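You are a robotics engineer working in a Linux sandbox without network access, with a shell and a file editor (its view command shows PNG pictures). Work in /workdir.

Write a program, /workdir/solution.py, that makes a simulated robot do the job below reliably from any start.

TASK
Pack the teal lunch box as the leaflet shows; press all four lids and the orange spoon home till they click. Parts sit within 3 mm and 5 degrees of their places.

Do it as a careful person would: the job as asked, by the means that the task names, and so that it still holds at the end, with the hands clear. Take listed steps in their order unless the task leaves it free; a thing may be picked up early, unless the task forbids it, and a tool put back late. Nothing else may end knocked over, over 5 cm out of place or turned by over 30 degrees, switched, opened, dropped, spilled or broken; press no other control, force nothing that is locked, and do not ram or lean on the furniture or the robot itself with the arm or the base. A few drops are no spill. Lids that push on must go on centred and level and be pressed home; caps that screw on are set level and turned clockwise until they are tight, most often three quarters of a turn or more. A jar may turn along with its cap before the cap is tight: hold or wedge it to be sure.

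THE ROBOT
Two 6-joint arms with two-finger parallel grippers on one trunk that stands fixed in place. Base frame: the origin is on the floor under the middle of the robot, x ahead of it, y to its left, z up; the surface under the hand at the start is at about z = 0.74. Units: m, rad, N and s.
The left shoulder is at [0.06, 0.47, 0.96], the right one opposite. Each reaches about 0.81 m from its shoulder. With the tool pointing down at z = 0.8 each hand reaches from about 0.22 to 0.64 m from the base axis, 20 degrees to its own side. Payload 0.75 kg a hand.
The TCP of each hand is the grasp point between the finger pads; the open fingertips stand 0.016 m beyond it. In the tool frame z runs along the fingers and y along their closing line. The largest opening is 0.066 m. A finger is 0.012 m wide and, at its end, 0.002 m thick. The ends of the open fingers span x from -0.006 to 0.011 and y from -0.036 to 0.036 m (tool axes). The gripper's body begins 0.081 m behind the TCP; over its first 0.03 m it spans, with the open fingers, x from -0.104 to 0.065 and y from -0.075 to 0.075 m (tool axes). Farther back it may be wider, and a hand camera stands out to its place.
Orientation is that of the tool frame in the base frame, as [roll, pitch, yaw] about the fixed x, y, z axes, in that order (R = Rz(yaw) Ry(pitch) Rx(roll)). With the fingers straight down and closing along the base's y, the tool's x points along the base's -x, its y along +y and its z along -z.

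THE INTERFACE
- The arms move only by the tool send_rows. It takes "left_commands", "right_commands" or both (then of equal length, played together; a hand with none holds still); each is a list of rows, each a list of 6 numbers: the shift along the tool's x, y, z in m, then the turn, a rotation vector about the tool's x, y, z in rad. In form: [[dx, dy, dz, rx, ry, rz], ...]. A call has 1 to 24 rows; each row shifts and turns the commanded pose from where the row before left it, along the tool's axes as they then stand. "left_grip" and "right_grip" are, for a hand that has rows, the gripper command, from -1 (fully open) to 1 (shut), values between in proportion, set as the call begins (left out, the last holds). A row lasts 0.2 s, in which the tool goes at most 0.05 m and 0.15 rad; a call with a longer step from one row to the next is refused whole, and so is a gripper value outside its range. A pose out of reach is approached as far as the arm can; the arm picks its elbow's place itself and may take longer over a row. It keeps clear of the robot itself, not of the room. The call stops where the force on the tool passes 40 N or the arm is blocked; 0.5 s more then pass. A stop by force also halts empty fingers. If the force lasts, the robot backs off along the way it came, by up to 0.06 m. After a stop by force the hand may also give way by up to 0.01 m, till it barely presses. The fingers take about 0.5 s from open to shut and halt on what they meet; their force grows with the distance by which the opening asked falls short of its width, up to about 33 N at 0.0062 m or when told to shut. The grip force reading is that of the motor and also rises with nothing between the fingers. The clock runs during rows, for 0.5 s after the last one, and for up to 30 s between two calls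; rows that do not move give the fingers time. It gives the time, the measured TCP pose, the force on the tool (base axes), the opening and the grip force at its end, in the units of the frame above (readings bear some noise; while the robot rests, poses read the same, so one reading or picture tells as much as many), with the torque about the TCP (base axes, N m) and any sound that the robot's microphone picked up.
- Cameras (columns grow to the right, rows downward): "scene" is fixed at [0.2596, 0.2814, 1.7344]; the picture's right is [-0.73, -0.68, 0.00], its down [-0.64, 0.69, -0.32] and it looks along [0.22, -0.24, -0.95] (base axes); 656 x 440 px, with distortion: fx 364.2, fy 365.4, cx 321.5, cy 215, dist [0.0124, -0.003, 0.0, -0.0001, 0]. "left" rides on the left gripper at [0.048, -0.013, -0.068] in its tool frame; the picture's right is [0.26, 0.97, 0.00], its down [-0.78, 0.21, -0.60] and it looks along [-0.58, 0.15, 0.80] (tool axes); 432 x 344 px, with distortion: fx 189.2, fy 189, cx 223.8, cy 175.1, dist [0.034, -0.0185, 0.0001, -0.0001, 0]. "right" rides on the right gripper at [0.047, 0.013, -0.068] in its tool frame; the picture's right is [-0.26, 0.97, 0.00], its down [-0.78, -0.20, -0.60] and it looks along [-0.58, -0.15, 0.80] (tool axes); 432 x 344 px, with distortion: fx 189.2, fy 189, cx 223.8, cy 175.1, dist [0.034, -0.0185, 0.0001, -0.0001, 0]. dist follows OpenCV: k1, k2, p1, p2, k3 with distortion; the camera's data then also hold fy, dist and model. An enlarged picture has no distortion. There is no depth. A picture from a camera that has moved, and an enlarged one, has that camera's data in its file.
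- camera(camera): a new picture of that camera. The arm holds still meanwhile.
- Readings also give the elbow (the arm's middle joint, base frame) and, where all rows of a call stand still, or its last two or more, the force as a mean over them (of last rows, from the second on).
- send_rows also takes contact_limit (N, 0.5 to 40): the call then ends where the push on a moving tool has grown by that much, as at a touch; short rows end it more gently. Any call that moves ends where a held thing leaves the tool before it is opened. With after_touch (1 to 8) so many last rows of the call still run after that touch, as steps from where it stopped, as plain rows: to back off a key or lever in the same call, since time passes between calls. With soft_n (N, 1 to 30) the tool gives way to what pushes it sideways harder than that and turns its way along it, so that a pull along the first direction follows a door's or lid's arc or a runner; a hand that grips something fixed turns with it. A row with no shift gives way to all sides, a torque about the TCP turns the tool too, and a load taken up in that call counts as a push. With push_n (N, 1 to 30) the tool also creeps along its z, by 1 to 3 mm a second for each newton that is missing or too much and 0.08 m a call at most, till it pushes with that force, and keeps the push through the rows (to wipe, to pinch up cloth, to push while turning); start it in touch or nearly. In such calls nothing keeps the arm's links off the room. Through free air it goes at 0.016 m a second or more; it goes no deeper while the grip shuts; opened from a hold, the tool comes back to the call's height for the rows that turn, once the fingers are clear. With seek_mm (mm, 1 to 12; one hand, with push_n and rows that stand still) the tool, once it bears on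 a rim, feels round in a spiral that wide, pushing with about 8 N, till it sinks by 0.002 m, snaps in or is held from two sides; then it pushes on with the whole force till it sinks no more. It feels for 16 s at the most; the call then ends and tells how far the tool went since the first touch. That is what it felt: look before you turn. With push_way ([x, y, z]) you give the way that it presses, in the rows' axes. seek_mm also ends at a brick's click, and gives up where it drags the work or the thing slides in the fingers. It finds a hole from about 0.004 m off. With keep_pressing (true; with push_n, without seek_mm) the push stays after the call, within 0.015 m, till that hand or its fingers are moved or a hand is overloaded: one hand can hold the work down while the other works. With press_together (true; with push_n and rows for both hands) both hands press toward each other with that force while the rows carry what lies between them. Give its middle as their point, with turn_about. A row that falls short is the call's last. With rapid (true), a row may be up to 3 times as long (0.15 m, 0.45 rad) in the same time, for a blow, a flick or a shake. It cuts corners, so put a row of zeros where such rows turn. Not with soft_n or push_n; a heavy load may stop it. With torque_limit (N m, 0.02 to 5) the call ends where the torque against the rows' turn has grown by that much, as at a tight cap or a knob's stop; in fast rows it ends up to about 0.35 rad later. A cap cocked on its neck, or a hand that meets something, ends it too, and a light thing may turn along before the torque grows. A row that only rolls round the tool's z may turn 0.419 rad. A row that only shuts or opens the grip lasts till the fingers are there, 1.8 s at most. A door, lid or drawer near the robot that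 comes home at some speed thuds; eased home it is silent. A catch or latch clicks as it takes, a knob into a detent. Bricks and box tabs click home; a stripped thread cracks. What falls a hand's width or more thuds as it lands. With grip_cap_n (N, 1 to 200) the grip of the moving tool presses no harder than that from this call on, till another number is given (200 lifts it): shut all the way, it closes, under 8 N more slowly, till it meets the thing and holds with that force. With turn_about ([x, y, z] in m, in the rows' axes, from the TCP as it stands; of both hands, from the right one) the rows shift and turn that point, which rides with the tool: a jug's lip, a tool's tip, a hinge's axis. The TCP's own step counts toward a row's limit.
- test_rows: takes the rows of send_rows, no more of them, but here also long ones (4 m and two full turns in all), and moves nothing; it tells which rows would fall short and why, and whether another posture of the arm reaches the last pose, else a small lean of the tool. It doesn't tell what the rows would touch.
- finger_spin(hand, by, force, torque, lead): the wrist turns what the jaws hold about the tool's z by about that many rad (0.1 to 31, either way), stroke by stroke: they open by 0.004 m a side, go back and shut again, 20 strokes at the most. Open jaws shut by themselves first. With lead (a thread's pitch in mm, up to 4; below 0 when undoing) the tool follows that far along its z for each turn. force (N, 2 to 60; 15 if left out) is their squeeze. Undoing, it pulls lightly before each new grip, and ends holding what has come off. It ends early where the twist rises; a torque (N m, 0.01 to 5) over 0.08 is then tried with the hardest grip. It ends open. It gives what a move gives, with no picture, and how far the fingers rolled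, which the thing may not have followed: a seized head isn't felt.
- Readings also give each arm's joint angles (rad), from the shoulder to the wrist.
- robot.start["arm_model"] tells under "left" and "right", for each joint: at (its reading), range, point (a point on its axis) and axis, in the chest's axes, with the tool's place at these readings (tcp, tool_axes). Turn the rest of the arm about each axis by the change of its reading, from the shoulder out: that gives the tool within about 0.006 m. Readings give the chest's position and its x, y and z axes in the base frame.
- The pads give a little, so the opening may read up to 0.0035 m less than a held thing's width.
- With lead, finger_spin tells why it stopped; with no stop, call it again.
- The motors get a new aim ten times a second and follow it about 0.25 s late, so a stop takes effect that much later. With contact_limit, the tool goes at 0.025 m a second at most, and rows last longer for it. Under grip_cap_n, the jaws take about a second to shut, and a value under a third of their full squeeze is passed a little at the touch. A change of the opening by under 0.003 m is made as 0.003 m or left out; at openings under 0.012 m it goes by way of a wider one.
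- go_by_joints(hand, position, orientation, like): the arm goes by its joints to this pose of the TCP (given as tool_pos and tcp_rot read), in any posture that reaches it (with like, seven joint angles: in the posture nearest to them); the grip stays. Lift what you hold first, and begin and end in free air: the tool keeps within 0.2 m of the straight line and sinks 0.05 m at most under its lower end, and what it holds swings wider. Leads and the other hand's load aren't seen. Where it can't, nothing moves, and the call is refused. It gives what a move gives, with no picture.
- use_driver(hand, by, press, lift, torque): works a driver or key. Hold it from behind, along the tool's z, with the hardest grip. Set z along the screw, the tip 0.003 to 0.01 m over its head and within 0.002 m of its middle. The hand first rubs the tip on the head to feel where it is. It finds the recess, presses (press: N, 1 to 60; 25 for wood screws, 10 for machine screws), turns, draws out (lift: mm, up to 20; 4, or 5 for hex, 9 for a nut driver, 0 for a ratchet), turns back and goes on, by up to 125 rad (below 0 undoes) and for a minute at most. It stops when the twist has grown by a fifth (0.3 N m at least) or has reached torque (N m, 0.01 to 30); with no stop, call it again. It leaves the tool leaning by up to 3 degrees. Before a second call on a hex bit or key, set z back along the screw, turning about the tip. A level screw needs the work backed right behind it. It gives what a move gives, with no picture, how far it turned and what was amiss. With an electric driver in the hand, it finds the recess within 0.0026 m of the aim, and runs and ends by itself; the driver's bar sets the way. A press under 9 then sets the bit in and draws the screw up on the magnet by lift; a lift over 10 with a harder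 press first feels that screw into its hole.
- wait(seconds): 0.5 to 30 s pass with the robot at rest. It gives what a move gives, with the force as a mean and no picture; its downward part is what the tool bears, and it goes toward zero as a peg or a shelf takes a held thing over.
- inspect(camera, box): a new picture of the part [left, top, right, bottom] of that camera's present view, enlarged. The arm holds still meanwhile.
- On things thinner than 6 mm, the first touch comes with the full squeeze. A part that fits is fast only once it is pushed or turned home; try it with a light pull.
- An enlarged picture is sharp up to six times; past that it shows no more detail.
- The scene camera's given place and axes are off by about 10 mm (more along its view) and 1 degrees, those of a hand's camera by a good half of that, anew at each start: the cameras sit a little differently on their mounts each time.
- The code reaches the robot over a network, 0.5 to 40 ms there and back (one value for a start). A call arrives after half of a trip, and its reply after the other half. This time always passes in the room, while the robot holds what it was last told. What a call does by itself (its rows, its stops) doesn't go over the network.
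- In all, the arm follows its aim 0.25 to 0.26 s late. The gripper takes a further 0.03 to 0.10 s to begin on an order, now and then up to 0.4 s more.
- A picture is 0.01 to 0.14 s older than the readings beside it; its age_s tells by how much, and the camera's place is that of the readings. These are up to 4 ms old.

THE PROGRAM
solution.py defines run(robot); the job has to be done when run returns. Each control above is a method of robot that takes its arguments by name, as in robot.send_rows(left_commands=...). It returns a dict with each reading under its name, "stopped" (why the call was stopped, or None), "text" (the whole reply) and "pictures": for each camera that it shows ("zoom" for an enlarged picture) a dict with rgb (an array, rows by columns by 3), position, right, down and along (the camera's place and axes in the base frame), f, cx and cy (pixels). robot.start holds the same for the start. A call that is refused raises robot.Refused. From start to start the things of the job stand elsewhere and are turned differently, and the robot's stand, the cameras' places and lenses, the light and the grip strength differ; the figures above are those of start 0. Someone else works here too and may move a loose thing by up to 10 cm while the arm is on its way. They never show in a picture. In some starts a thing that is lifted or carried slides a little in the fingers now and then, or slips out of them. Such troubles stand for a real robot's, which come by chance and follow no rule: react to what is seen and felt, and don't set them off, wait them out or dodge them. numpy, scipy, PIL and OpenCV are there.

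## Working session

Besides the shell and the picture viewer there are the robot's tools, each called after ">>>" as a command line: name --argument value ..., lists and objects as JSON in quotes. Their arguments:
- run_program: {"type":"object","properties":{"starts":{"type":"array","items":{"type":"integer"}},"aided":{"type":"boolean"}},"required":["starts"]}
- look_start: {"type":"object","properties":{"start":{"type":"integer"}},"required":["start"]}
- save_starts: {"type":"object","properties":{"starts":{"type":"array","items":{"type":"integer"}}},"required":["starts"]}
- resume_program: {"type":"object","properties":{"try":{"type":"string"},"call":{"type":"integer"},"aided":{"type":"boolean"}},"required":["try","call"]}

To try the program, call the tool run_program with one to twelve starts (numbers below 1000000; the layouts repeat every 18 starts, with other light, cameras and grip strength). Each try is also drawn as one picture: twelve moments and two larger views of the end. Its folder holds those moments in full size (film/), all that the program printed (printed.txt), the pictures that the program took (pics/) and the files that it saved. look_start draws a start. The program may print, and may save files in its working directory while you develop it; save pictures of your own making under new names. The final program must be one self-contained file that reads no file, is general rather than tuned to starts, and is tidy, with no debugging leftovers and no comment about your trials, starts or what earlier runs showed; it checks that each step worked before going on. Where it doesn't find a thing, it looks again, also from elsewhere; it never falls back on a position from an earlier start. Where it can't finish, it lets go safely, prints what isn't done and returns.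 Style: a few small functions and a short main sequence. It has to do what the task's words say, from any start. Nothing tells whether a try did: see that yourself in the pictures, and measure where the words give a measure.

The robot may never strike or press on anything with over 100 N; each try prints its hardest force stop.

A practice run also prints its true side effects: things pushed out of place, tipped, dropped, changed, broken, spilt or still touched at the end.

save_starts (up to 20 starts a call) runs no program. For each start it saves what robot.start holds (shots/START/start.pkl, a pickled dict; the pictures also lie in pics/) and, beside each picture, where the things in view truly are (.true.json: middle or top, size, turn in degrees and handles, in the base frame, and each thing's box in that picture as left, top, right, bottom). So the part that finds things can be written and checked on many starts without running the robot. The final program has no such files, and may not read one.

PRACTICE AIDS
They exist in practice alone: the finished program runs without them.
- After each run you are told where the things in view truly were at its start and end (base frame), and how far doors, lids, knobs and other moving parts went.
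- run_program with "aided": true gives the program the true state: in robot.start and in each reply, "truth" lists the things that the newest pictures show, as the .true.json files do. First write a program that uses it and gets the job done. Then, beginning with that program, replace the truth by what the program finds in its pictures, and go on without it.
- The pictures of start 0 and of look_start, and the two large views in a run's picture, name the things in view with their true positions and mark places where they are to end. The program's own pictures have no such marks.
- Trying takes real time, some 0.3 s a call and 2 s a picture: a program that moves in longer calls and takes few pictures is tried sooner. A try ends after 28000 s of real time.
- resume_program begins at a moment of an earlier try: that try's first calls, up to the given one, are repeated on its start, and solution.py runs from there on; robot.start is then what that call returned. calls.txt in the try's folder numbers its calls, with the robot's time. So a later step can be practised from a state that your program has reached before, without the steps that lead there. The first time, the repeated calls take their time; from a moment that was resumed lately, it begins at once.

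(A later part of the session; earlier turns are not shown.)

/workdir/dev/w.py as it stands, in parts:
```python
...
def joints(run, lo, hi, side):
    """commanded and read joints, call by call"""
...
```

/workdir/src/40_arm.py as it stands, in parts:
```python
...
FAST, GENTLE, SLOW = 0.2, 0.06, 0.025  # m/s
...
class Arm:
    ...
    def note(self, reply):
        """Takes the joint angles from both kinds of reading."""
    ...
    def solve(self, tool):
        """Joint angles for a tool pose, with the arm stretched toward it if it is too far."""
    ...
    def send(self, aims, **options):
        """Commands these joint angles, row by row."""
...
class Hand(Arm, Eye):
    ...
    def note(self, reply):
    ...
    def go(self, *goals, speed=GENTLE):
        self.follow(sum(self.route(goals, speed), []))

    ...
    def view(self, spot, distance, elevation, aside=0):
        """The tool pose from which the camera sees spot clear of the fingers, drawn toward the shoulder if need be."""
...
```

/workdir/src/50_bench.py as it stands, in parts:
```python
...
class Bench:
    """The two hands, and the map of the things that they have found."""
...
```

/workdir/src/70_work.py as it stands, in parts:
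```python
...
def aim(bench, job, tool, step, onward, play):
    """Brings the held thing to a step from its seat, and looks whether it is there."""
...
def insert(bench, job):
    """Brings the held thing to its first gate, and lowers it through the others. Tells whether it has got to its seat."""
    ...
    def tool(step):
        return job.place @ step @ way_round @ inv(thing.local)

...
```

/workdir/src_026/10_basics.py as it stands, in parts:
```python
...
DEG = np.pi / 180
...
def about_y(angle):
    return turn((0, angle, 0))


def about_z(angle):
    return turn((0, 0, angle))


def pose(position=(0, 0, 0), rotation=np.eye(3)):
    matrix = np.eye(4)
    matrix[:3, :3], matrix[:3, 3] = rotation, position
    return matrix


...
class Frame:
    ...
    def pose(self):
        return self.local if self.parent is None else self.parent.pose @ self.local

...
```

View /workdir/runs/028_start40/film.png

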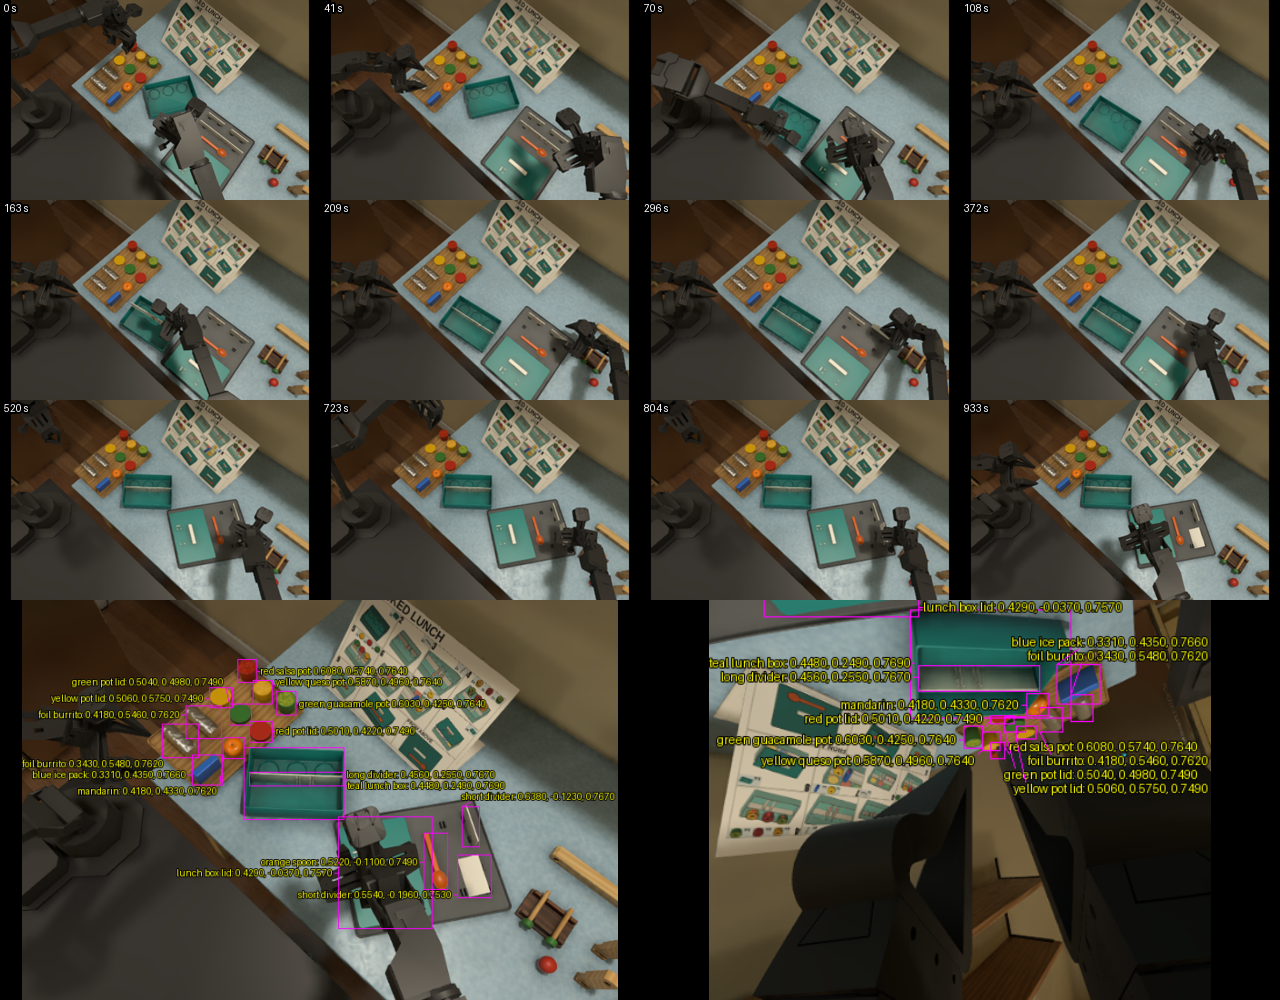

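```bash
cd /workdir && ./lg 028_start34 24 325 | cut -c1-175 | grep -v -E '^[0-9]+ (grip|swoop|look)' | head -120; cat dev/t6.py
```

```text
24 choose_stand -> (array([438.8, 132.8]), -91, ('left', '[75 -77.5 48] [0 0 0]', array([330.8, 132.8]), -79)) cpu 1.8
34 lower True [0.8 -1.4 -0.5 0.2 -0.1 0.3]
41 find_again teal lunch box
44 seek -> True cpu 2.4
44 fetch long divider
44 choose_grip -> ('[65 0 32.8] [-35 0 180]', '[-35 0 180]') cpu 0.1
56 lower True [0.6 0.8 0.2 0.1 -0.1 0]
58 deliver long divider
58 choose_seat -> (0, np.float64(0)) cpu 0
61  in box [-4.5 17.7 91.8 -0.5 2.6 0.4] tilt [2] map-true [-1.6 0.2 -1.1]
61 choose_seat -> (0, np.float64(0)) cpu 0
69  in box [0.7 14.3 69.8 0.4 -1.6 -0.7] tilt [2] map-true [-1.1 2.1 -0.1]
74  in box [1.5 11.8 65.1 0.7 -2.1 0.1] tilt [2] map-true [-1 1.7 -0.8]
77  in box [2.9 13 65.3 0.8 -1.9 0] tilt [3] map-true [-0.8 2.1 -0.7]
79 lower True [1 -0.1 0.9 -0.1 -0.5 0.4]
80 wriggle [1.5 -0.4 0.5 -0.6 0.3 0.4]
86 lower True [0.3 -1.8 0 -1 0.3 -0.1]
88  in box [0.2 12.3 4.2 0.6 0.4 0.1] tilt [0] map-true [1.4 -0.3 0.3]
95 END long divider [0.8 0 0] done true [-0.1 10.2 -2] yaw 0 tilt [0] map-true [0.5 -0.3 0.4]
95 choose_stand -> (array([329.1, 128.5]), -80, None) cpu 1.3
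95 fetch short divider
95 choose_grip -> ('[16 0 33.3] [-43 0 180]', '[-43 0 180]') cpu 0.1
110 lower True [1.9 1.5 2.1 0 -0.9 0.3]
112 deliver short divider
112 choose_seat -> (180, np.float64(4.9)) cpu 0
115  in box [9.7 -28.2 81.7 0.2 -6.2 -89.9] tilt [0, 5] map-true [-0.1 -0.6 1.7]
115 choose_seat -> (180, np.float64(5.8)) cpu 0
126  in box [4 -29.1 66.7 -0.6 1.2 -90.5] tilt [0, 1] map-true [-0.1 0.1 1.8]
133  in box [6.1 -30.1 61.7 -0.4 0.8 -90.4] tilt [0, 1] map-true [0.2 0.5 1.8]
135 lower True [1.4 -2.2 -3.2 -0.5 0 -0.3]
136 wriggle [0.1 1.4 1.1 -0.5 0.1 -0.2]
141 lower True [2.1 2.1 3.9 0.1 0.3 0.1]
143  in box [6.3 -32.1 11.6 -0.2 -0.6 -89.6] tilt [0, 0] map-true [0.1 -0.1 1.7]
150 END short divider [0.8 0 0] done true [6.1 -31.7 -2] yaw -89 tilt [0, 0] map-true [0.4 -0.1 0.4]
150 choose_stand -> (array([330.3, 131.1]), -80, None) cpu 1.3
150 fetch short divider
150 choose_grip -> ('[16 0 33.3] [-43 0 180]', '[-43 0 180]') cpu 0.2
179 lower True [0.9 0.9 2 0.2 -0.2 0.1]
181 deliver short divider
181 choose_seat -> (180, np.float64(4.6)) cpu 0
184  in box [41.1 -28.9 88.8 0.1 -0.5 -89.8] tilt [0, 0] map-true [-0.2 0.6 0.9]
184 choose_seat -> (180, np.float64(3.8)) cpu 0
192  in box [36.4 -28.1 67.3 -0.4 1.8 -90.3] tilt [2, 0] map-true [0.7 0 1.4]
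203  in box [34.3 -28.6 63.8 -0.3 1.7 -90.2] tilt [1, 0] map-true [0.7 0.1 0.8]
213  in box [33.1 -30.6 64.3 -2.3 0.5 -90.5] tilt [3, 0] map-true [0.1 0.9 0.4]
223  in box [34.2 -29.6 64.1 -0.8 1.1 -90.5] tilt [1, 0] map-true [0.8 0.3 1.2]
226 lower True [1.6 -1.8 -0.6 -0.2 0.3 -0.4]
227 wriggle [0.4 5.4 5.8 0.2 0.2 -0.1]
229 lower False [-0.7 3.8 30 0.3 0.2 -0.4]
231  in box [32.3 -32.5 36.4 -1 0 -90.5] tilt [1, 0] map-true [1.2 0.3 0.5]
231 TROUBLE short divider: the short divider did not go down on to its seat
238 !! {'right hand out of reach, approached as far as the arm can': 'row 13 (row 13: joint 2 at its end (1 is at the shoulder); short by 0 m and 0 rad)'} []
239 TROUBLE short divider: the right arm fell short
246 deliver short divider
246 choose_seat -> (180, np.float64(5.8)) cpu 0
250  in box [44.4 -38.4 74.6 0.2 -1.5 -90] tilt [5, 0] map-true [38.1 -5.3 70.7]
250 TROUBLE short divider: the teal lunch box is not where it was
263 !! {'right hand out of reach, approached as far as the arm can': 'row 7 (row 7: joint 2, 5 at its end (1 is at the shoulder); short by 0 m and 0 rad)'} []
264 TROUBLE short divider: the right arm fell short
267 take_stock
268 find_again teal lunch box
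269 seek -> True cpu 4.1
272 deliver short divider
274 choose_seat -> (180, np.float64(2.7)) cpu 0
275 !! {'right hand out of reach, approached as far as the arm can': 'row 8 (row 8: joint 5, 6 at its end (1 is at the shoulder); short by 0 m and 0.1 rad)'} []
276 TROUBLE short divider: the right arm fell short
282 deliver short divider
282 choose_seat -> (180, np.float64(2.7)) cpu 0
283 !! {'right hand out of reach, approached as far as the arm can': 'row 12 (row 12: joint 5, 6 at its end (1 is at the shoulder); short by 0 m and 0.1 rad)'} []
284 TROUBLE short divider: the right arm fell short
289 deliver short divider
289 choose_seat -> (180, np.float64(2.7)) cpu 0
293  in box [38.4 -36.3 82.5 1.3 0.1 -89.5] tilt [1, 0] map-true [-0.7 -0.6 0.6]
293 choose_seat -> (180, np.float64(0.5)) cpu 0
306  in box [38.9 -31.5 62.8 -0.3 0.7 -89.7] tilt [1, 0] map-true [-0.6 -0.5 0.9]
311  in box [37.5 -30.2 60.5 -0.3 0.5 -89.9] tilt [1, 0] map-true [-1.3 -0.2 0.6]
313 lower True [2.6 -3.6 -2.9 -0.6 0.1 0.2]
314 wriggle [-0.7 1 0.6 -0.9 0.3 0.7]
316 !! {'right hand out of reach, approached as far as the arm can': "row 2 (row 2: the arm would meet the robot's body; short by 0 m and 0 rad)"} []
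316 TROUBLE short divider: the right arm fell short
319 !! {'stopped': 'stopped in row 17 (right hand): the held thing left the tool; the commanded pose is now the measured one', 'stopped in row 17 (right hand)': 'the held thin
319 TROUBLE short divider: the right arm was stopped: stopped in row 17 (right hand): the held thing left the tool; the commanded pose is now the measured one
321 take_stock
324 find_again teal lunch box
325 seek -> True cpu 3.4
from w import *
for s in map(int, sys.argv[1:] or range(18)):
    b,jobs=true_bench(s)
    for j in jobs: j.thing.attach(b.trays[j.hand is b.right])
    if norm(jobs[1].thing.pose[:3,3]-b.right.shoulder)>norm(jobs[2].thing.pose[:3,3]-b.right.shoulder): jobs[1].thing.local,jobs[2].thing.local=jobs[2].thing.local,jobs[1].thing.local
    out=[f'{s}:']
    for k,j in enumerate(jobs):
        try: loc=j.thing.local; choose_grip(b,j); j.thing.local=loc; need=False
        except Trouble: need=True
        r=choose_stand(b,jobs[k:]) if True else None
        if r: b.box.local=r[3]; out.append(f'BOX {(b.box.pose[:2,3]/MM).round()} {yaw_of(b.box.pose)/DEG:.0f}')
        try:
            g,h=choose_grip(b,j); par,loc=j.thing.parent,j.thing.local
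            j.thing.parent,j.thing.local=j.hand.tool,inv(h); w,rise=choose_seat(b,j)
            e=Rotation.from_matrix(g[:3,:3]@about_y(np.pi)).as_euler("yxz")/DEG; t=j.place@w@h
            d=norm((t[:3,3]-j.hand.length*t[:3,2]-j.hand.shoulder)[:2])/MM
            if k not in (4,6,7,8): out.append(f'{short(j.thing.name)[:4]} l{-e[0]:.0f} r{e[1]:.0f} ^{rise/MM:.0f} d{d:.0f}'.replace('-0 ','0 ').replace(' r0','').replace(' ^0',''))
        except Trouble as t: out.append(f'{short(j.thing.name)} FAIL')
        j.thing.parent,j.thing.local=j.host,j.seat
    print(*out,sep=' | ')
```

```bash
cd /workdir && ./lg 028_start34 181 231 -v | cut -c1-175 | grep -v look; ./p <<'EOF'
from w import *
joints('028_start34', 185, 229, 'right')
EOF
```

```text
181 deliver short divider
181 choose_seat -> (180, np.float64(4.6)) cpu 0
182 swoop travel r [2 -1.9 -0.7 -0.8 0 0.4]
184 in hand [16.8 0.3 52.5] [179.4 43.3 -0.2] in box [41.1 -28.9 88.8 0.1 -0.5 -89.8] true [41.1 -29.4 82] yaw -89 tilt [0, 0] map-true [-0.2 0.6 0.9]
184 choose_seat -> (180, np.float64(3.8)) cpu 0
188 swoop 4 [5.4 0.6 6.9 1.8 -0.4 -0.8] dq [0 0.8 2.2]
190 swoop 2 [1.7 1.2 3.9 1.4 -0.4 -0.4] dq [-3.7 -0.9 4.2]
192 in hand [16.6 0.2 53] [179.3 43.2 -0.3] in box [36.4 -28.1 67.3 -0.4 1.8 -90.3] true [36.2 -28.4 60] yaw -90 tilt [2, 0] map-true [0.7 0 1.4]
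195 swoop 3 [0.8 1.8 1 1.5 0.3 -0.9] dq [9.6 0.9 7.2]
197 swoop 2 [1.5 4.1 4.9 1.7 -0.6 -0.3] dq [-7.7 -4.3 9]
200 swoop 3 [0.9 2.9 2.6 1.2 -0.5 -0.3] dq [-4.6 -1 4.1]
201 swoop 1 [0.8 3.7 3.7 1.4 -0.5 -0.1] dq [-5.4 -4 4]
203 in hand [16.5 0.2 53.2] [179.3 43 -0.2] in box [34.3 -28.6 63.8 -0.3 1.7 -90.2] true [34.1 -29 57] yaw -90 tilt [1, 0] map-true [0.7 0.1 0.8]
205 swoop 2 [1.1 3.8 4.3 1.8 -0.3 -0.7] dq [-0.9 0.3 10.1]
209 swoop 4 [0.2 3.2 4.9 1.8 -0.1 -0.4] dq [2.7 -4.9 6.1]
210 swoop 1 [1.1 2.7 4.6 1.6 -0.1 -0.6] dq [4.4 -0.1 3.8]
211 swoop 1 [0.2 3.8 4.9 1.9 0 -0.6] dq [4.7 -1.5 8.1]
213 in hand [18.1 0.2 53.1] [179.4 44.6 -0.3] in box [33.1 -30.6 64.3 -2.3 0.5 -90.5] true [33.7 -31 58] yaw -90 tilt [3, 0] map-true [0.1 0.9 0.4]
215 swoop 2 [1.5 4 3.8 1.3 -0.7 -0.6] dq [-6.1 7.9 5]
217 swoop 2 [0.2 4.4 3.7 1.5 -0.5 0] dq [-6 -5.2 5]
220 swoop 3 [0.5 2.5 3.8 1.3 -0.5 -0.4] dq [-6 1.8 6.8]
221 swoop 1 [0.3 4 4 1.4 -0.5 -0.3] dq [-4.7 2.1 5]
223 in hand [18.3 0.2 53.1] [179.4 45 -0.2] in box [34.2 -29.6 64.1 -0.8 1.1 -90.5] true [33.9 -30 57] yaw -90 tilt [1, 0] map-true [0.8 0.3 1.2]
226 lower True [1.6 -1.8 -0.6 -0.2 0.3 -0.4]
227 wriggle [0.4 5.4 5.8 0.2 0.2 -0.1]
229 lower False [-0.7 3.8 30 0.3 0.2 -0.4]
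231 in hand [18.5 0.4 52.7] [179.2 45.5 -0.3] in box [32.3 -32.5 36.4 -1 0 -90.5] true [31.4 -32.6 30] yaw -90 tilt [1, 0] map-true [1.2 0.3 0.5]
231 TROUBLE short divider: the short divider did not go down on to its seat
lead [[-5, -40, 11, -2, -14, -19], [0, -11, 33, 9, -8, 2]] q [ 1.34  0.87  1.   -0.8   1.08  1.5 ]
185 8 aim [  7 -32  71 -39 -62  84] q [  0   1  42 -33 -55  58] aim-q [  6 -33  29  -6  -7  26] [331.59  94.85 849.61]
186 7 aim [  5  -7  78 -39 -62  92] q [ -1  -1  55 -40 -58  70] aim-q [ 5 -6 23  1 -5 22] [332.    92.26 846.96]
187 4 aim [  7  -3  50 -39 -56 100] q [ -1   1  37 -36 -49  74] aim-q [ 8 -4 14 -2 -8 27] [332.91  94.62 851.6 ]
188 16 aim [  6  23  37 -39 -56 100] q [ -2  28  17 -36 -47  84] aim-q [ 8 -5 20 -2 -9 17] [334.19  95.8  841.37]
189 8 aim [ 12 -27  71 -39 -56 100] q [  2   9  39 -40 -46  84] aim-q [ 10 -37  32   1 -10  17] [331.63  93.62 846.29]
190 13 aim [ 13  29  36 -39 -56 100] q [  5  31  22 -40 -49  86] aim-q [ 9 -2 14  1 -7 15] [330.54  96.37 838.29]
193 10 aim [  0 -19  47 -22 -56  58] q [  0  17  27 -24 -46  45] aim-q [  0 -36  20   2 -10  12] [331.41  94.54 843.67]
194 4 aim [ 12 -18  64 -22 -56 101] q [  1  15  34 -22 -49  79] aim-q [ 11 -33  30   0  -7  22] [329.98  94.06 842.21]
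195 14 aim [ 11  36  31 -22 -56 101] q [  3  46   6 -21 -44  84] aim-q [  8 -10  25  -1 -13  17] [329.67  96.95 832.57]
196 8 aim [ 14 -21  64 -35 -56 101] q [  6  17  23 -31 -39  83] aim-q [  8 -38  41  -4 -17  18] [329.25  96.02 845.57]
197 17 aim [ 14  37  25 -35 -56 101] q [  6  43   8 -38 -49  86] aim-q [ 8 -5 17  3 -7 15] [330.19  99.06 836.16]
198 7 aim [ 14 -21  71 -35 -56  66] q [  6  16  38 -36 -50  55] aim-q [  8 -37  33   1  -6  11] [328.59  94.66 841.8 ]
199 4 aim [ 14 -22  71 -35 -56  99] q [  7  15  39 -38 -47  79] aim-q [  7 -37  32   3  -9  20] [328.65  94.25 842.41]
200 16 aim [ 14  36  34 -35 -56  99] q [  6  45   8 -35 -46  81] aim-q [  8  -9  26   0 -11  19] [329.6   97.91 834.  ]
201 16 aim [ 14  34  32 -35 -56  99] q [  6  43   9 -36 -49  80] aim-q [ 7 -9 23  1 -8 19] [329.56  98.64 835.07]
204 10 aim [ -1 -24  45 -23 -56  99] q [  1  12  21 -28 -45  79] aim-q [ -1 -36  24   5 -11  20] [331.89  96.99 849.4 ]
205 17 aim [ 13  33  28 -23 -56  99] q [  5  45   1 -28 -44  83] aim-q [  8 -11  28   5 -12  16] [329.75  99.12 835.98]
206 8 aim [ 13 -24  62 -23 -56  70] q [  6  10  34 -24 -38  58] aim-q [  7 -33  28   1 -18  13] [328.    93.53 845.45]
207 7 aim [ 13   8  34 -23 -56  94] q [  6  20   4 -24 -47  72] aim-q [  7 -11  30   1  -9  22] [329.05 102.03 849.79]
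208 8 aim [ -1 -25  64 -23 -56  94] q [  1  14  27 -26 -45  79] aim-q [ -2 -40  38   4 -11  15] [331.05  95.35 845.67]
209 17 aim [ 13  31  28 -23 -56  94] q [  5  37  10 -24 -49  79] aim-q [ 8 -6 18  1 -7 15] [328.89  98.48 836.66]
210 16 aim [ 12  32  31 -23 -56  94] q [  3  40   5 -23 -44  76] aim-q [  9  -8  26   0 -12  17] [329.82  98.02 836.35]
211 16 aim [ 13  34  26 -23 -56  94] q [  5  41   4 -22 -46  81] aim-q [  8  -6  22  -1 -11  13] [328.9   99.12 836.67]
214 11 aim [ 20   8  76 -68 -56 128] q [ 12  22  32 -66 -40 106] aim-q [  8 -14  44  -1 -16  22] [329.72  95.81 844.05]
215 16 aim [ 21  39  36 -68 -56 128] q [ 13  50   8 -69 -40 112] aim-q [  8 -11  28   2 -17  17] [330.27  98.95 835.95]
216 7 aim [ 22 -20  72 -68 -56 128] q [ 13  22  30 -70 -42 109] aim-q [  9 -42  42   2 -14  19] [329.48  97.12 845.33]
217 13 aim [ 22  35  39 -68 -56 128] q [ 13  42  22 -69 -53 112] aim-q [ 9 -7 17  2 -4 17] [328.98  99.2  835.84]
218 7 aim [  7 -25  84 -68 -56 128] q [  6  11  54 -71 -51 112] aim-q [  1 -36  30   4  -5  17] [332.16  92.39 844.11]
219 7 aim [ 21   5  61 -68 -56 128] q [ 10  16  34 -69 -46 110] aim-q [ 11 -11  27   2 -10  19] [331.17  96.59 847.27]
220 14 aim [ 21  34  43 -68 -56 128] q [ 13  41  23 -69 -46 114] aim-q [  8  -7  20   2 -11  15] [329.23  97.48 835.99]
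221 16 aim [ 21  35  42 -68 -56 128] q [ 14  44  16 -68 -45 112] aim-q [  8  -9  26   0 -11  17] [329.14  98.87 836.15]
224 2 aim [ 21  45  52 -68 -56 128] q [ 14  53  16 -68 -49 112] aim-q [ 8 -8 36  0 -8 17] [328.8   98.38 830.66]
225 1 aim [ 21  48  57 -68 -56 128] q [ 13  58  17 -66 -45 110] aim-q [  7 -10  40  -1 -11  18] [328.68  96.65 827.07]
226 4 aim [ 24  16  67 -68 -56 128] q [ 14  53  34 -68 -47 110] aim-q [ 10 -37  33   0 -10  18] [327.58  93.55 824.91]
227 24 aim [ 24  78  22 -68 -55 128] q [ 17  86  -5 -69 -49 111] aim-q [ 7 -8 27  2 -5 17] [327.4  100.66 818.18]
228 2 aim [ 24  86  33 -68 -60 141] q [ 18  96  -5 -71 -49 119] aim-q [  6  -9  37   4 -11  22] [326.58  99.42 812.13]
229 2 aim [ 23  90  55 -85 -74 161] q [ 18  96   7 -80 -61 138] aim-q [  4  -6  48  -5 -13  24] [326.32  99.18 808.7 ]
```

```bash
cd /workdir && cat > dev/e21.py <<'EOF'

def main(R):
    b = Bench(R); out = []
    for h in b.hands:
        q_start = h.q.copy(); aim = h.read
        r = R.go_by_joints(hand=h.side, position=aim[:3, 3].tolist(), orientation=Rotation.from_matrix(aim[:3, :3]).as_euler('xyz').tolist(), like=np.insert(h.solve(aim), 2, 0).tolist())
        h.command = aim; h.note(r); out.append((h.side, -1, q_start, h.solve(aim), h.q.copy()))
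        home = h.tool.pose
        for k, (reach, heading, z, lean, yaw) in enumerate(((0.3, 0.7, 0.9, 0, 0), (0.4, 0.7, 0.9, 0, 0.6), (0.5, 0.7, 0.9, 0, -0.6), (0.57, 0.7, 0.9, 0, 0), (0.66, 0.7, 0.9, 40, 0), (0.64, 0.35, 0.9, 43, -1.2), (0.45, 0.1, 0.9, 12, 0), (0.6, 0.9, 0.9, 43, 1.2))):
            a = h.sign * heading
            goal = pose(np.r_[h.shoulder[:2] + reach * np.array([np.cos(a), np.sin(a)]), z], about_z(a + h.sign * yaw) @ about_y(np.pi - lean * DEG))
            h.go(goal, speed=FAST); q = h.solve(h.command)
            s = np.array([1, 1, -1, 1, 1, 1])
            for sign, n in ((-1, 5), (1, 10), (-1, 10)):
                a0 = h.solve(h.command); a1 = q + sign * s * 0.04
                h.send(list(np.linspace(a0, a1, n + 1)[1:]) + [a1])
                if n == 10: out.append((h.side, k, sign * s, h.solve(h.command), h.q.copy()))
        h.go(h.view(b.box.pose[:3, 3] + (0, 0, 0.12), 0.39, 29), speed=FAST)
    pickle.dump(out, open('leads.pkl', 'wb'))
EOF
./mk dev/e21.py
```

```text
(no output)
```

>>> run_program --starts '[34,106,40,115,117,122,18,23]' --aided true

```text
start 34: the program ran to its end; ended at 173 s after 68 calls; force stops 0; side effects: none; picture: runs/029_start34/film.png
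truly, at the start (base frame, m): teal lunch box middle [0.475, 0.145, 0.769], turned -90.0 degrees; long divider middle [0.522, -0.129, 0.767], turned -91.0 degrees; short divider middle [0.58, -0.07, 0.767], turned -91.0 degrees; short divider middle [0.577, -0.19, 0.767], turned -91.0 degrees; green guacamole pot middle [0.594, 0.323, 0.764], turned 1.0 degrees; red salsa pot middle [0.591, 0.475, 0.764], turned 1.0 degrees; yellow queso pot middle [0.592, 0.399, 0.764], turned 1.0 degrees; foil burrito middle [0.422, 0.441, 0.762], turned -89.0 degrees; foil burrito middle [0.347, 0.44, 0.762], turned -89.0 degrees; blue ice pack middle [0.339, 0.327, 0.766], turned 1.0 degrees; mandarin middle [0.426, 0.328, 0.762], turned 1.0 degrees; green pot lid middle [0.508, 0.398, 0.749], turned 1.0 degrees; red pot lid middle [0.51, 0.322, 0.749], turned 1.0 degrees; yellow pot lid middle [0.507, 0.474, 0.749], turned 1.0 degrees; lunch box lid middle [0.359, -0.125, 0.757], turned -91.0 degrees; orange spoon middle [0.478, -0.128, 0.749], turned -91.0 degrees
truly, at the end (base frame, m): teal lunch box middle [0.475, 0.145, 0.769], turned -90.0 degrees; long divider middle [0.522, -0.129, 0.767], turned -91.0 degrees; short divider middle [0.58, -0.07, 0.767], turned -91.0 degrees; short divider middle [0.577, -0.19, 0.767], turned -91.0 degrees; green guacamole pot middle [0.594, 0.323, 0.764], turned 1.0 degrees; red salsa pot middle [0.591, 0.475, 0.764], turned 1.0 degrees; yellow queso pot middle [0.592, 0.399, 0.764], turned 1.0 degrees; foil burrito middle [0.422, 0.441, 0.762], turned -89.0 degrees; foil burrito middle [0.347, 0.44, 0.762], turned -89.0 degrees; blue ice pack middle [0.339, 0.327, 0.766], turned 1.0 degrees; mandarin middle [0.426, 0.328, 0.762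], turned 1.0 degrees; green pot lid middle [0.508, 0.398, 0.749], turned 1.0 degrees; red pot lid middle [0.51, 0.322, 0.749], turned 1.0 degrees; yellow pot lid middle [0.507, 0.474, 0.749], turned 1.0 degrees; lunch box lid middle [0.359, -0.125, 0.757], turned -91.0 degrees; orange spoon middle [0.478, -0.128, 0.749], turned -91.0 degrees

start 106: the program ran to its end; ended at 173 s after 68 calls; force stops 0; side effects: none; picture: runs/029_start106/film.png
truly, at the start (base frame, m): teal lunch box middle [0.475, 0.145, 0.769], turned -90.0 degrees; long divider middle [0.522, -0.129, 0.767], turned -91.0 degrees; short divider middle [0.58, -0.07, 0.767], turned -91.0 degrees; short divider middle [0.577, -0.19, 0.767], turned -91.0 degrees; green guacamole pot middle [0.594, 0.323, 0.764], turned 1.0 degrees; red salsa pot middle [0.591, 0.475, 0.764], turned 1.0 degrees; yellow queso pot middle [0.592, 0.399, 0.764], turned 1.0 degrees; foil burrito middle [0.422, 0.441, 0.762], turned -89.0 degrees; foil burrito middle [0.347, 0.44, 0.762], turned -89.0 degrees; blue ice pack middle [0.339, 0.327, 0.766], turned 1.0 degrees; mandarin middle [0.426, 0.328, 0.762], turned 1.0 degrees; green pot lid middle [0.508, 0.398, 0.749], turned 1.0 degrees; red pot lid middle [0.51, 0.322, 0.749], turned 1.0 degrees; yellow pot lid middle [0.507, 0.474, 0.749], turned 1.0 degrees; lunch box lid middle [0.359, -0.125, 0.757], turned -91.0 degrees; orange spoon middle [0.478, -0.128, 0.749], turned -91.0 degrees
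truly, at the end (base frame, m): teal lunch box middle [0.475, 0.145, 0.769], turned -90.0 degrees; long divider middle [0.522, -0.129, 0.767], turned -91.0 degrees; short divider middle [0.58, -0.07, 0.767], turned -91.0 degrees; short divider middle [0.577, -0.19, 0.767], turned -91.0 degrees; green guacamole pot middle [0.594, 0.323, 0.764], turned 1.0 degrees; red salsa pot middle [0.591, 0.475, 0.764], turned 1.0 degrees; yellow queso pot middle [0.592, 0.399, 0.764], turned 1.0 degrees; foil burrito middle [0.422, 0.441, 0.762], turned -89.0 degrees; foil burrito middle [0.347, 0.44, 0.762], turned -89.0 degrees; blue ice pack middle [0.339, 0.327, 0.766], turned 1.0 degrees; mandarin middle [0.426, 0.328, 0.762], turned 1.0 degrees; green pot lid middle [0.508, 0.398, 0.749], turned 1.0 degrees; red pot lid middle [0.51, 0.322, 0.749], turned 1.0 degrees; yellow pot lid middle [0.507, 0.474, 0.749], turned 1.0 degrees; lunch box lid middle [0.359, -0.125, 0.757], turned -91.0 degrees; orange spoon middle [0.478, -0.128, 0.749], turned -91.0 degrees

start 40: the program ran to its end; ended at 172 s after 68 calls; force stops 0; side effects: none; picture: runs/029_start40/film.png
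truly, at the start (base frame, m): teal lunch box middle [0.501, 0.148, 0.769], turned -34.0 degrees; long divider middle [0.498, -0.137, 0.767], turned -89.0 degrees; short divider middle [0.553, -0.076, 0.767], turned -89.0 degrees; short divider middle [0.556, -0.196, 0.767], turned -89.0 degrees; green guacamole pot middle [0.587, 0.34, 0.764], turned -4.0 degrees; red salsa pot middle [0.588, 0.488, 0.764], turned 21.0 degrees; yellow queso pot middle [0.57, 0.41, 0.764], turned 0.0 degrees; foil burrito middle [0.4, 0.455, 0.762], turned -90.0 degrees; foil burrito middle [0.325, 0.455, 0.762], turned -90.0 degrees; blue ice pack middle [0.315, 0.342, 0.766], turned 0.0 degrees; mandarin middle [0.402, 0.342, 0.762], turned 0.0 degrees; green pot lid middle [0.486, 0.41, 0.749], turned 0.0 degrees; red pot lid middle [0.486, 0.334, 0.749], turned 0.0 degrees; yellow pot lid middle [0.486, 0.486, 0.749], turned 0.0 degrees; lunch box lid middle [0.335, -0.141, 0.757], turned -89.0 degrees; orange spoon middle [0.454, -0.139, 0.749], turned -89.0 degrees
truly, at the end (base frame, m): teal lunch box middle [0.501, 0.148, 0.769], turned -34.0 degrees; long divider middle [0.498, -0.137, 0.767], turned -89.0 degrees; short divider middle [0.553, -0.076, 0.767], turned -89.0 degrees; short divider middle [0.556, -0.196, 0.767], turned -89.0 degrees; green guacamole pot middle [0.587, 0.34, 0.764], turned -4.0 degrees; red salsa pot middle [0.588, 0.488, 0.764], turned 21.0 degrees; yellow queso pot middle [0.57, 0.41, 0.764], turned 0.0 degrees; foil burrito middle [0.4, 0.455, 0.762], turned -90.0 degrees; foil burrito middle [0.325, 0.455, 0.762], turned -90.0 degrees; blue ice pack middle [0.315, 0.342, 0.766], turned 0.0 degrees; mandarin middle [0.402, 0.342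, 0.762], turned 0.0 degrees; green pot lid middle [0.486, 0.41, 0.749], turned 0.0 degrees; red pot lid middle [0.486, 0.334, 0.749], turned 0.0 degrees; yellow pot lid middle [0.486, 0.486, 0.749], turned 0.0 degrees; lunch box lid middle [0.335, -0.141, 0.757], turned -89.0 degrees; orange spoon middle [0.454, -0.139, 0.749], turned -89.0 degrees

start 115: the program ran to its end; ended at 172 s after 68 calls; force stops 0; side effects: none; picture: runs/029_start115/film.png
truly, at the start (base frame, m): teal lunch box middle [0.47, -0.015, 0.769], turned 19.0 degrees; long divider middle [0.524, -0.283, 0.767], turned -87.0 degrees; short divider middle [0.578, -0.221, 0.767], turned -87.0 degrees; short divider middle [0.583, -0.341, 0.767], turned -87.0 degrees; green guacamole pot middle [0.573, 0.176, 0.764], turned 5.0 degrees; red salsa pot middle [0.561, 0.328, 0.764], turned 5.0 degrees; yellow queso pot middle [0.567, 0.252, 0.764], turned 5.0 degrees; foil burrito middle [0.394, 0.283, 0.762], turned -85.0 degrees; foil burrito middle [0.319, 0.277, 0.762], turned -85.0 degrees; blue ice pack middle [0.308, 0.171, 0.766], turned -32.0 degrees; mandarin middle [0.405, 0.171, 0.762], turned 5.0 degrees; green pot lid middle [0.484, 0.245, 0.749], turned 5.0 degrees; red pot lid middle [0.49, 0.169, 0.749], turned 5.0 degrees; yellow pot lid middle [0.478, 0.321, 0.749], turned 5.0 degrees; lunch box lid middle [0.361, -0.291, 0.757], turned -87.0 degrees; orange spoon middle [0.48, -0.286, 0.749], turned -87.0 degrees
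truly, at the end (base frame, m): teal lunch box middle [0.47, -0.015, 0.769], turned 19.0 degrees; long divider middle [0.524, -0.283, 0.767], turned -87.0 degrees; short divider middle [0.578, -0.221, 0.767], turned -87.0 degrees; short divider middle [0.583, -0.341, 0.767], turned -87.0 degrees; green guacamole pot middle [0.573, 0.176, 0.764], turned 5.0 degrees; red salsa pot middle [0.561, 0.328, 0.764], turned 5.0 degrees; yellow queso pot middle [0.567, 0.252, 0.764], turned 5.0 degrees; foil burrito middle [0.394, 0.283, 0.762], turned -85.0 degrees; foil burrito middle [0.319, 0.277, 0.762], turned -85.0 degrees; blue ice pack middle [0.308, 0.171, 0.766], turned -32.0 degrees; mandarin middle [0.405, 0.171, 0.762], turned 5.0 degrees; green pot lid middle [0.484, 0.245, 0.749], turned 5.0 degrees; red pot lid middle [0.49, 0.169, 0.749], turned 5.0 degrees; yellow pot lid middle [0.478, 0.321, 0.749], turned 5.0 degrees; lunch box lid middle [0.361, -0.291, 0.757], turned -87.0 degrees; orange spoon middle [0.48, -0.286, 0.749], turned -87.0 degrees

start 117: the program ran to its end; ended at 173 s after 68 calls; force stops 0; side effects: none; picture: runs/029_start117/film.png
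truly, at the start (base frame, m): teal lunch box middle [0.483, 0.003, 0.769], turned -92.0 degrees; long divider middle [0.52, -0.293, 0.767], turned -92.0 degrees; short divider middle [0.579, -0.235, 0.767], turned -92.0 degrees; short divider middle [0.575, -0.355, 0.767], turned -92.0 degrees; green guacamole pot middle [0.576, 0.175, 0.764], turned -1.0 degrees; red salsa pot middle [0.579, 0.327, 0.764], turned -1.0 degrees; yellow queso pot middle [0.578, 0.251, 0.764], turned -1.0 degrees; foil burrito middle [0.409, 0.3, 0.762], turned -91.0 degrees; foil burrito middle [0.316, 0.274, 0.762], turned -126.0 degrees; blue ice pack middle [0.322, 0.188, 0.766], turned -1.0 degrees; mandarin middle [0.409, 0.187, 0.762], turned -1.0 degrees; green pot lid middle [0.494, 0.253, 0.749], turned -1.0 degrees; red pot lid middle [0.492, 0.177, 0.749], turned -1.0 degrees; yellow pot lid middle [0.495, 0.329, 0.749], turned -1.0 degrees; lunch box lid middle [0.357, -0.288, 0.757], turned -92.0 degrees; orange spoon middle [0.476, -0.292, 0.749], turned -92.0 degrees
truly, at the end (base frame, m): teal lunch box middle [0.483, 0.003, 0.769], turned -92.0 degrees; long divider middle [0.52, -0.293, 0.767], turned -92.0 degrees; short divider middle [0.579, -0.235, 0.767], turned -92.0 degrees; short divider middle [0.575, -0.355, 0.767], turned -92.0 degrees; green guacamole pot middle [0.576, 0.175, 0.764], turned -1.0 degrees; red salsa pot middle [0.579, 0.327, 0.764], turned -1.0 degrees; yellow queso pot middle [0.578, 0.251, 0.764], turned -1.0 degrees; foil burrito middle [0.409, 0.3, 0.762], turned -91.0 degrees; foil burrito middle [0.316, 0.274, 0.762], turned -126.0 degrees; blue ice pack middle [0.322, 0.188, 0.766], turned -1.0 degrees; mandarin middle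 [0.409, 0.187, 0.762], turned -1.0 degrees; green pot lid middle [0.494, 0.253, 0.749], turned -1.0 degrees; red pot lid middle [0.492, 0.177, 0.749], turned -1.0 degrees; yellow pot lid middle [0.495, 0.329, 0.749], turned -1.0 degrees; lunch box lid middle [0.357, -0.288, 0.757], turned -92.0 degrees; orange spoon middle [0.476, -0.292, 0.749], turned -92.0 degrees

start 122: the program ran to its end; ended at 171 s after 68 calls; force stops 0; side effects: none; picture: runs/029_start122/film.png
truly, at the start (base frame, m): teal lunch box middle [0.486, -0.003, 0.769], turned 170.0 degrees; long divider middle [0.519, -0.284, 0.767], turned -89.0 degrees; short divider middle [0.574, -0.223, 0.767], turned -89.0 degrees; short divider middle [0.577, -0.343, 0.767], turned -89.0 degrees; green guacamole pot middle [0.565, 0.172, 0.764], turned 3.0 degrees; red salsa pot middle [0.581, 0.336, 0.764], turned 0.0 degrees; yellow queso pot middle [0.581, 0.26, 0.764], turned 0.0 degrees; foil burrito middle [0.411, 0.305, 0.762], turned -90.0 degrees; foil burrito middle [0.336, 0.305, 0.762], turned -90.0 degrees; blue ice pack middle [0.326, 0.192, 0.766], turned 0.0 degrees; mandarin middle [0.413, 0.192, 0.762], turned 0.0 degrees; green pot lid middle [0.497, 0.26, 0.749], turned 0.0 degrees; red pot lid middle [0.497, 0.184, 0.749], turned 0.0 degrees; yellow pot lid middle [0.497, 0.336, 0.749], turned 0.0 degrees; lunch box lid middle [0.356, -0.288, 0.757], turned -89.0 degrees; orange spoon middle [0.475, -0.286, 0.749], turned -89.0 degrees
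truly, at the end (base frame, m): teal lunch box middle [0.486, -0.003, 0.769], turned 170.0 degrees; long divider middle [0.519, -0.284, 0.767], turned -89.0 degrees; short divider middle [0.574, -0.223, 0.767], turned -89.0 degrees; short divider middle [0.577, -0.343, 0.767], turned -89.0 degrees; green guacamole pot middle [0.565, 0.172, 0.764], turned 3.0 degrees; red salsa pot middle [0.581, 0.336, 0.764], turned 0.0 degrees; yellow queso pot middle [0.581, 0.26, 0.764], turned 0.0 degrees; foil burrito middle [0.411, 0.305, 0.762], turned -90.0 degrees; foil burrito middle [0.336, 0.305, 0.762], turned -90.0 degrees; blue ice pack middle [0.326, 0.192, 0.766], turned 0.0 degrees; mandarin middle [0.413, 0.192, 0.762], turned 0.0 degrees; green pot lid middle [0.497, 0.26, 0.749], turned 0.0 degrees; red pot lid middle [0.497, 0.184, 0.749], turned 0.0 degrees; yellow pot lid middle [0.497, 0.336, 0.749], turned 0.0 degrees; lunch box lid middle [0.356, -0.288, 0.757], turned -89.0 degrees; orange spoon middle [0.475, -0.286, 0.749], turned -89.0 degrees

start 18: the program ran to its end; ended at 172 s after 68 calls; force stops 0; side effects: none; picture: runs/029_start18/film.png
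truly, at the start (base frame, m): teal lunch box middle [0.475, -0.005, 0.769], turned -90.0 degrees; long divider middle [0.525, -0.283, 0.767], turned -85.0 degrees; short divider middle [0.577, -0.218, 0.767], turned -85.0 degrees; short divider middle [0.586, -0.338, 0.767], turned -85.0 degrees; green guacamole pot middle [0.59, 0.177, 0.764], turned 2.0 degrees; red salsa pot middle [0.558, 0.326, 0.764], turned 115.0 degrees; yellow queso pot middle [0.587, 0.253, 0.764], turned 2.0 degrees; foil burrito middle [0.415, 0.291, 0.762], turned -88.0 degrees; foil burrito middle [0.34, 0.288, 0.762], turned -88.0 degrees; blue ice pack middle [0.319, 0.178, 0.766], turned 125.0 degrees; mandarin middle [0.421, 0.178, 0.762], turned 2.0 degrees; green pot lid middle [0.503, 0.25, 0.749], turned 2.0 degrees; red pot lid middle [0.506, 0.174, 0.749], turned 2.0 degrees; yellow pot lid middle [0.478, 0.329, 0.749], turned -84.0 degrees; lunch box lid middle [0.362, -0.295, 0.757], turned -85.0 degrees; orange spoon middle [0.481, -0.286, 0.749], turned -85.0 degrees
truly, at the end (base frame, m): teal lunch box middle [0.475, -0.005, 0.769], turned -90.0 degrees; long divider middle [0.525, -0.283, 0.767], turned -85.0 degrees; short divider middle [0.577, -0.218, 0.767], turned -85.0 degrees; short divider middle [0.586, -0.338, 0.767], turned -85.0 degrees; green guacamole pot middle [0.59, 0.177, 0.764], turned 2.0 degrees; red salsa pot middle [0.558, 0.326, 0.764], turned 115.0 degrees; yellow queso pot middle [0.587, 0.253, 0.764], turned 2.0 degrees; foil burrito middle [0.415, 0.291, 0.762], turned -88.0 degrees; foil burrito middle [0.34, 0.288, 0.762], turned -88.0 degrees; blue ice pack middle [0.319, 0.178, 0.766], turned 125.0 degrees; mandarin middle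 [0.421, 0.178, 0.762], turned 2.0 degrees; green pot lid middle [0.503, 0.25, 0.749], turned 2.0 degrees; red pot lid middle [0.506, 0.174, 0.749], turned 2.0 degrees; yellow pot lid middle [0.478, 0.329, 0.749], turned -84.0 degrees; lunch box lid middle [0.362, -0.295, 0.757], turned -85.0 degrees; orange spoon middle [0.481, -0.286, 0.749], turned -85.0 degrees

start 23: the program ran to its end; ended at 171 s after 68 calls; force stops 0; side effects: none; picture: runs/029_start23/film.png
truly, at the start (base frame, m): teal lunch box middle [0.522, 0.01, 0.769], turned -91.0 degrees; long divider middle [0.56, -0.289, 0.767], turned -86.0 degrees; short divider middle [0.613, -0.225, 0.767], turned -86.0 degrees; short divider middle [0.62, -0.345, 0.767], turned -86.0 degrees; green guacamole pot middle [0.62, 0.184, 0.764], turned 0.0 degrees; red salsa pot middle [0.62, 0.336, 0.764], turned 0.0 degrees; yellow queso pot middle [0.62, 0.26, 0.764], turned 0.0 degrees; foil burrito middle [0.45, 0.305, 0.762], turned -90.0 degrees; foil burrito middle [0.388, 0.301, 0.762], turned -74.0 degrees; blue ice pack middle [0.384, 0.194, 0.766], turned 118.0 degrees; mandarin middle [0.452, 0.192, 0.762], turned 0.0 degrees; green pot lid middle [0.536, 0.26, 0.749], turned 0.0 degrees; red pot lid middle [0.536, 0.184, 0.749], turned 0.0 degrees; yellow pot lid middle [0.536, 0.336, 0.749], turned 0.0 degrees; lunch box lid middle [0.397, -0.299, 0.757], turned -86.0 degrees; orange spoon middle [0.516, -0.292, 0.749], turned -86.0 degrees
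truly, at the end (base frame, m): teal lunch box middle [0.522, 0.01, 0.769], turned -91.0 degrees; long divider middle [0.56, -0.289, 0.767], turned -86.0 degrees; short divider middle [0.613, -0.225, 0.767], turned -86.0 degrees; short divider middle [0.62, -0.345, 0.767], turned -86.0 degrees; green guacamole pot middle [0.62, 0.184, 0.764], turned 0.0 degrees; red salsa pot middle [0.62, 0.336, 0.764], turned 0.0 degrees; yellow queso pot middle [0.62, 0.26, 0.764], turned 0.0 degrees; foil burrito middle [0.45, 0.305, 0.762], turned -90.0 degrees; foil burrito middle [0.388, 0.301, 0.762], turned -74.0 degrees; blue ice pack middle [0.384, 0.194, 0.766], turned 118.0 degrees; mandarin middle [0.452, 0.192, 0.762], turned 0.0 degrees; green pot lid middle [0.536, 0.26, 0.749], turned 0.0 degrees; red pot lid middle [0.536, 0.184, 0.749], turned 0.0 degrees; yellow pot lid middle [0.536, 0.336, 0.749], turned 0.0 degrees; lunch box lid middle [0.397, -0.299, 0.757], turned -86.0 degrees; orange spoon middle [0.516, -0.292, 0.749], turned -86.0 degrees
```

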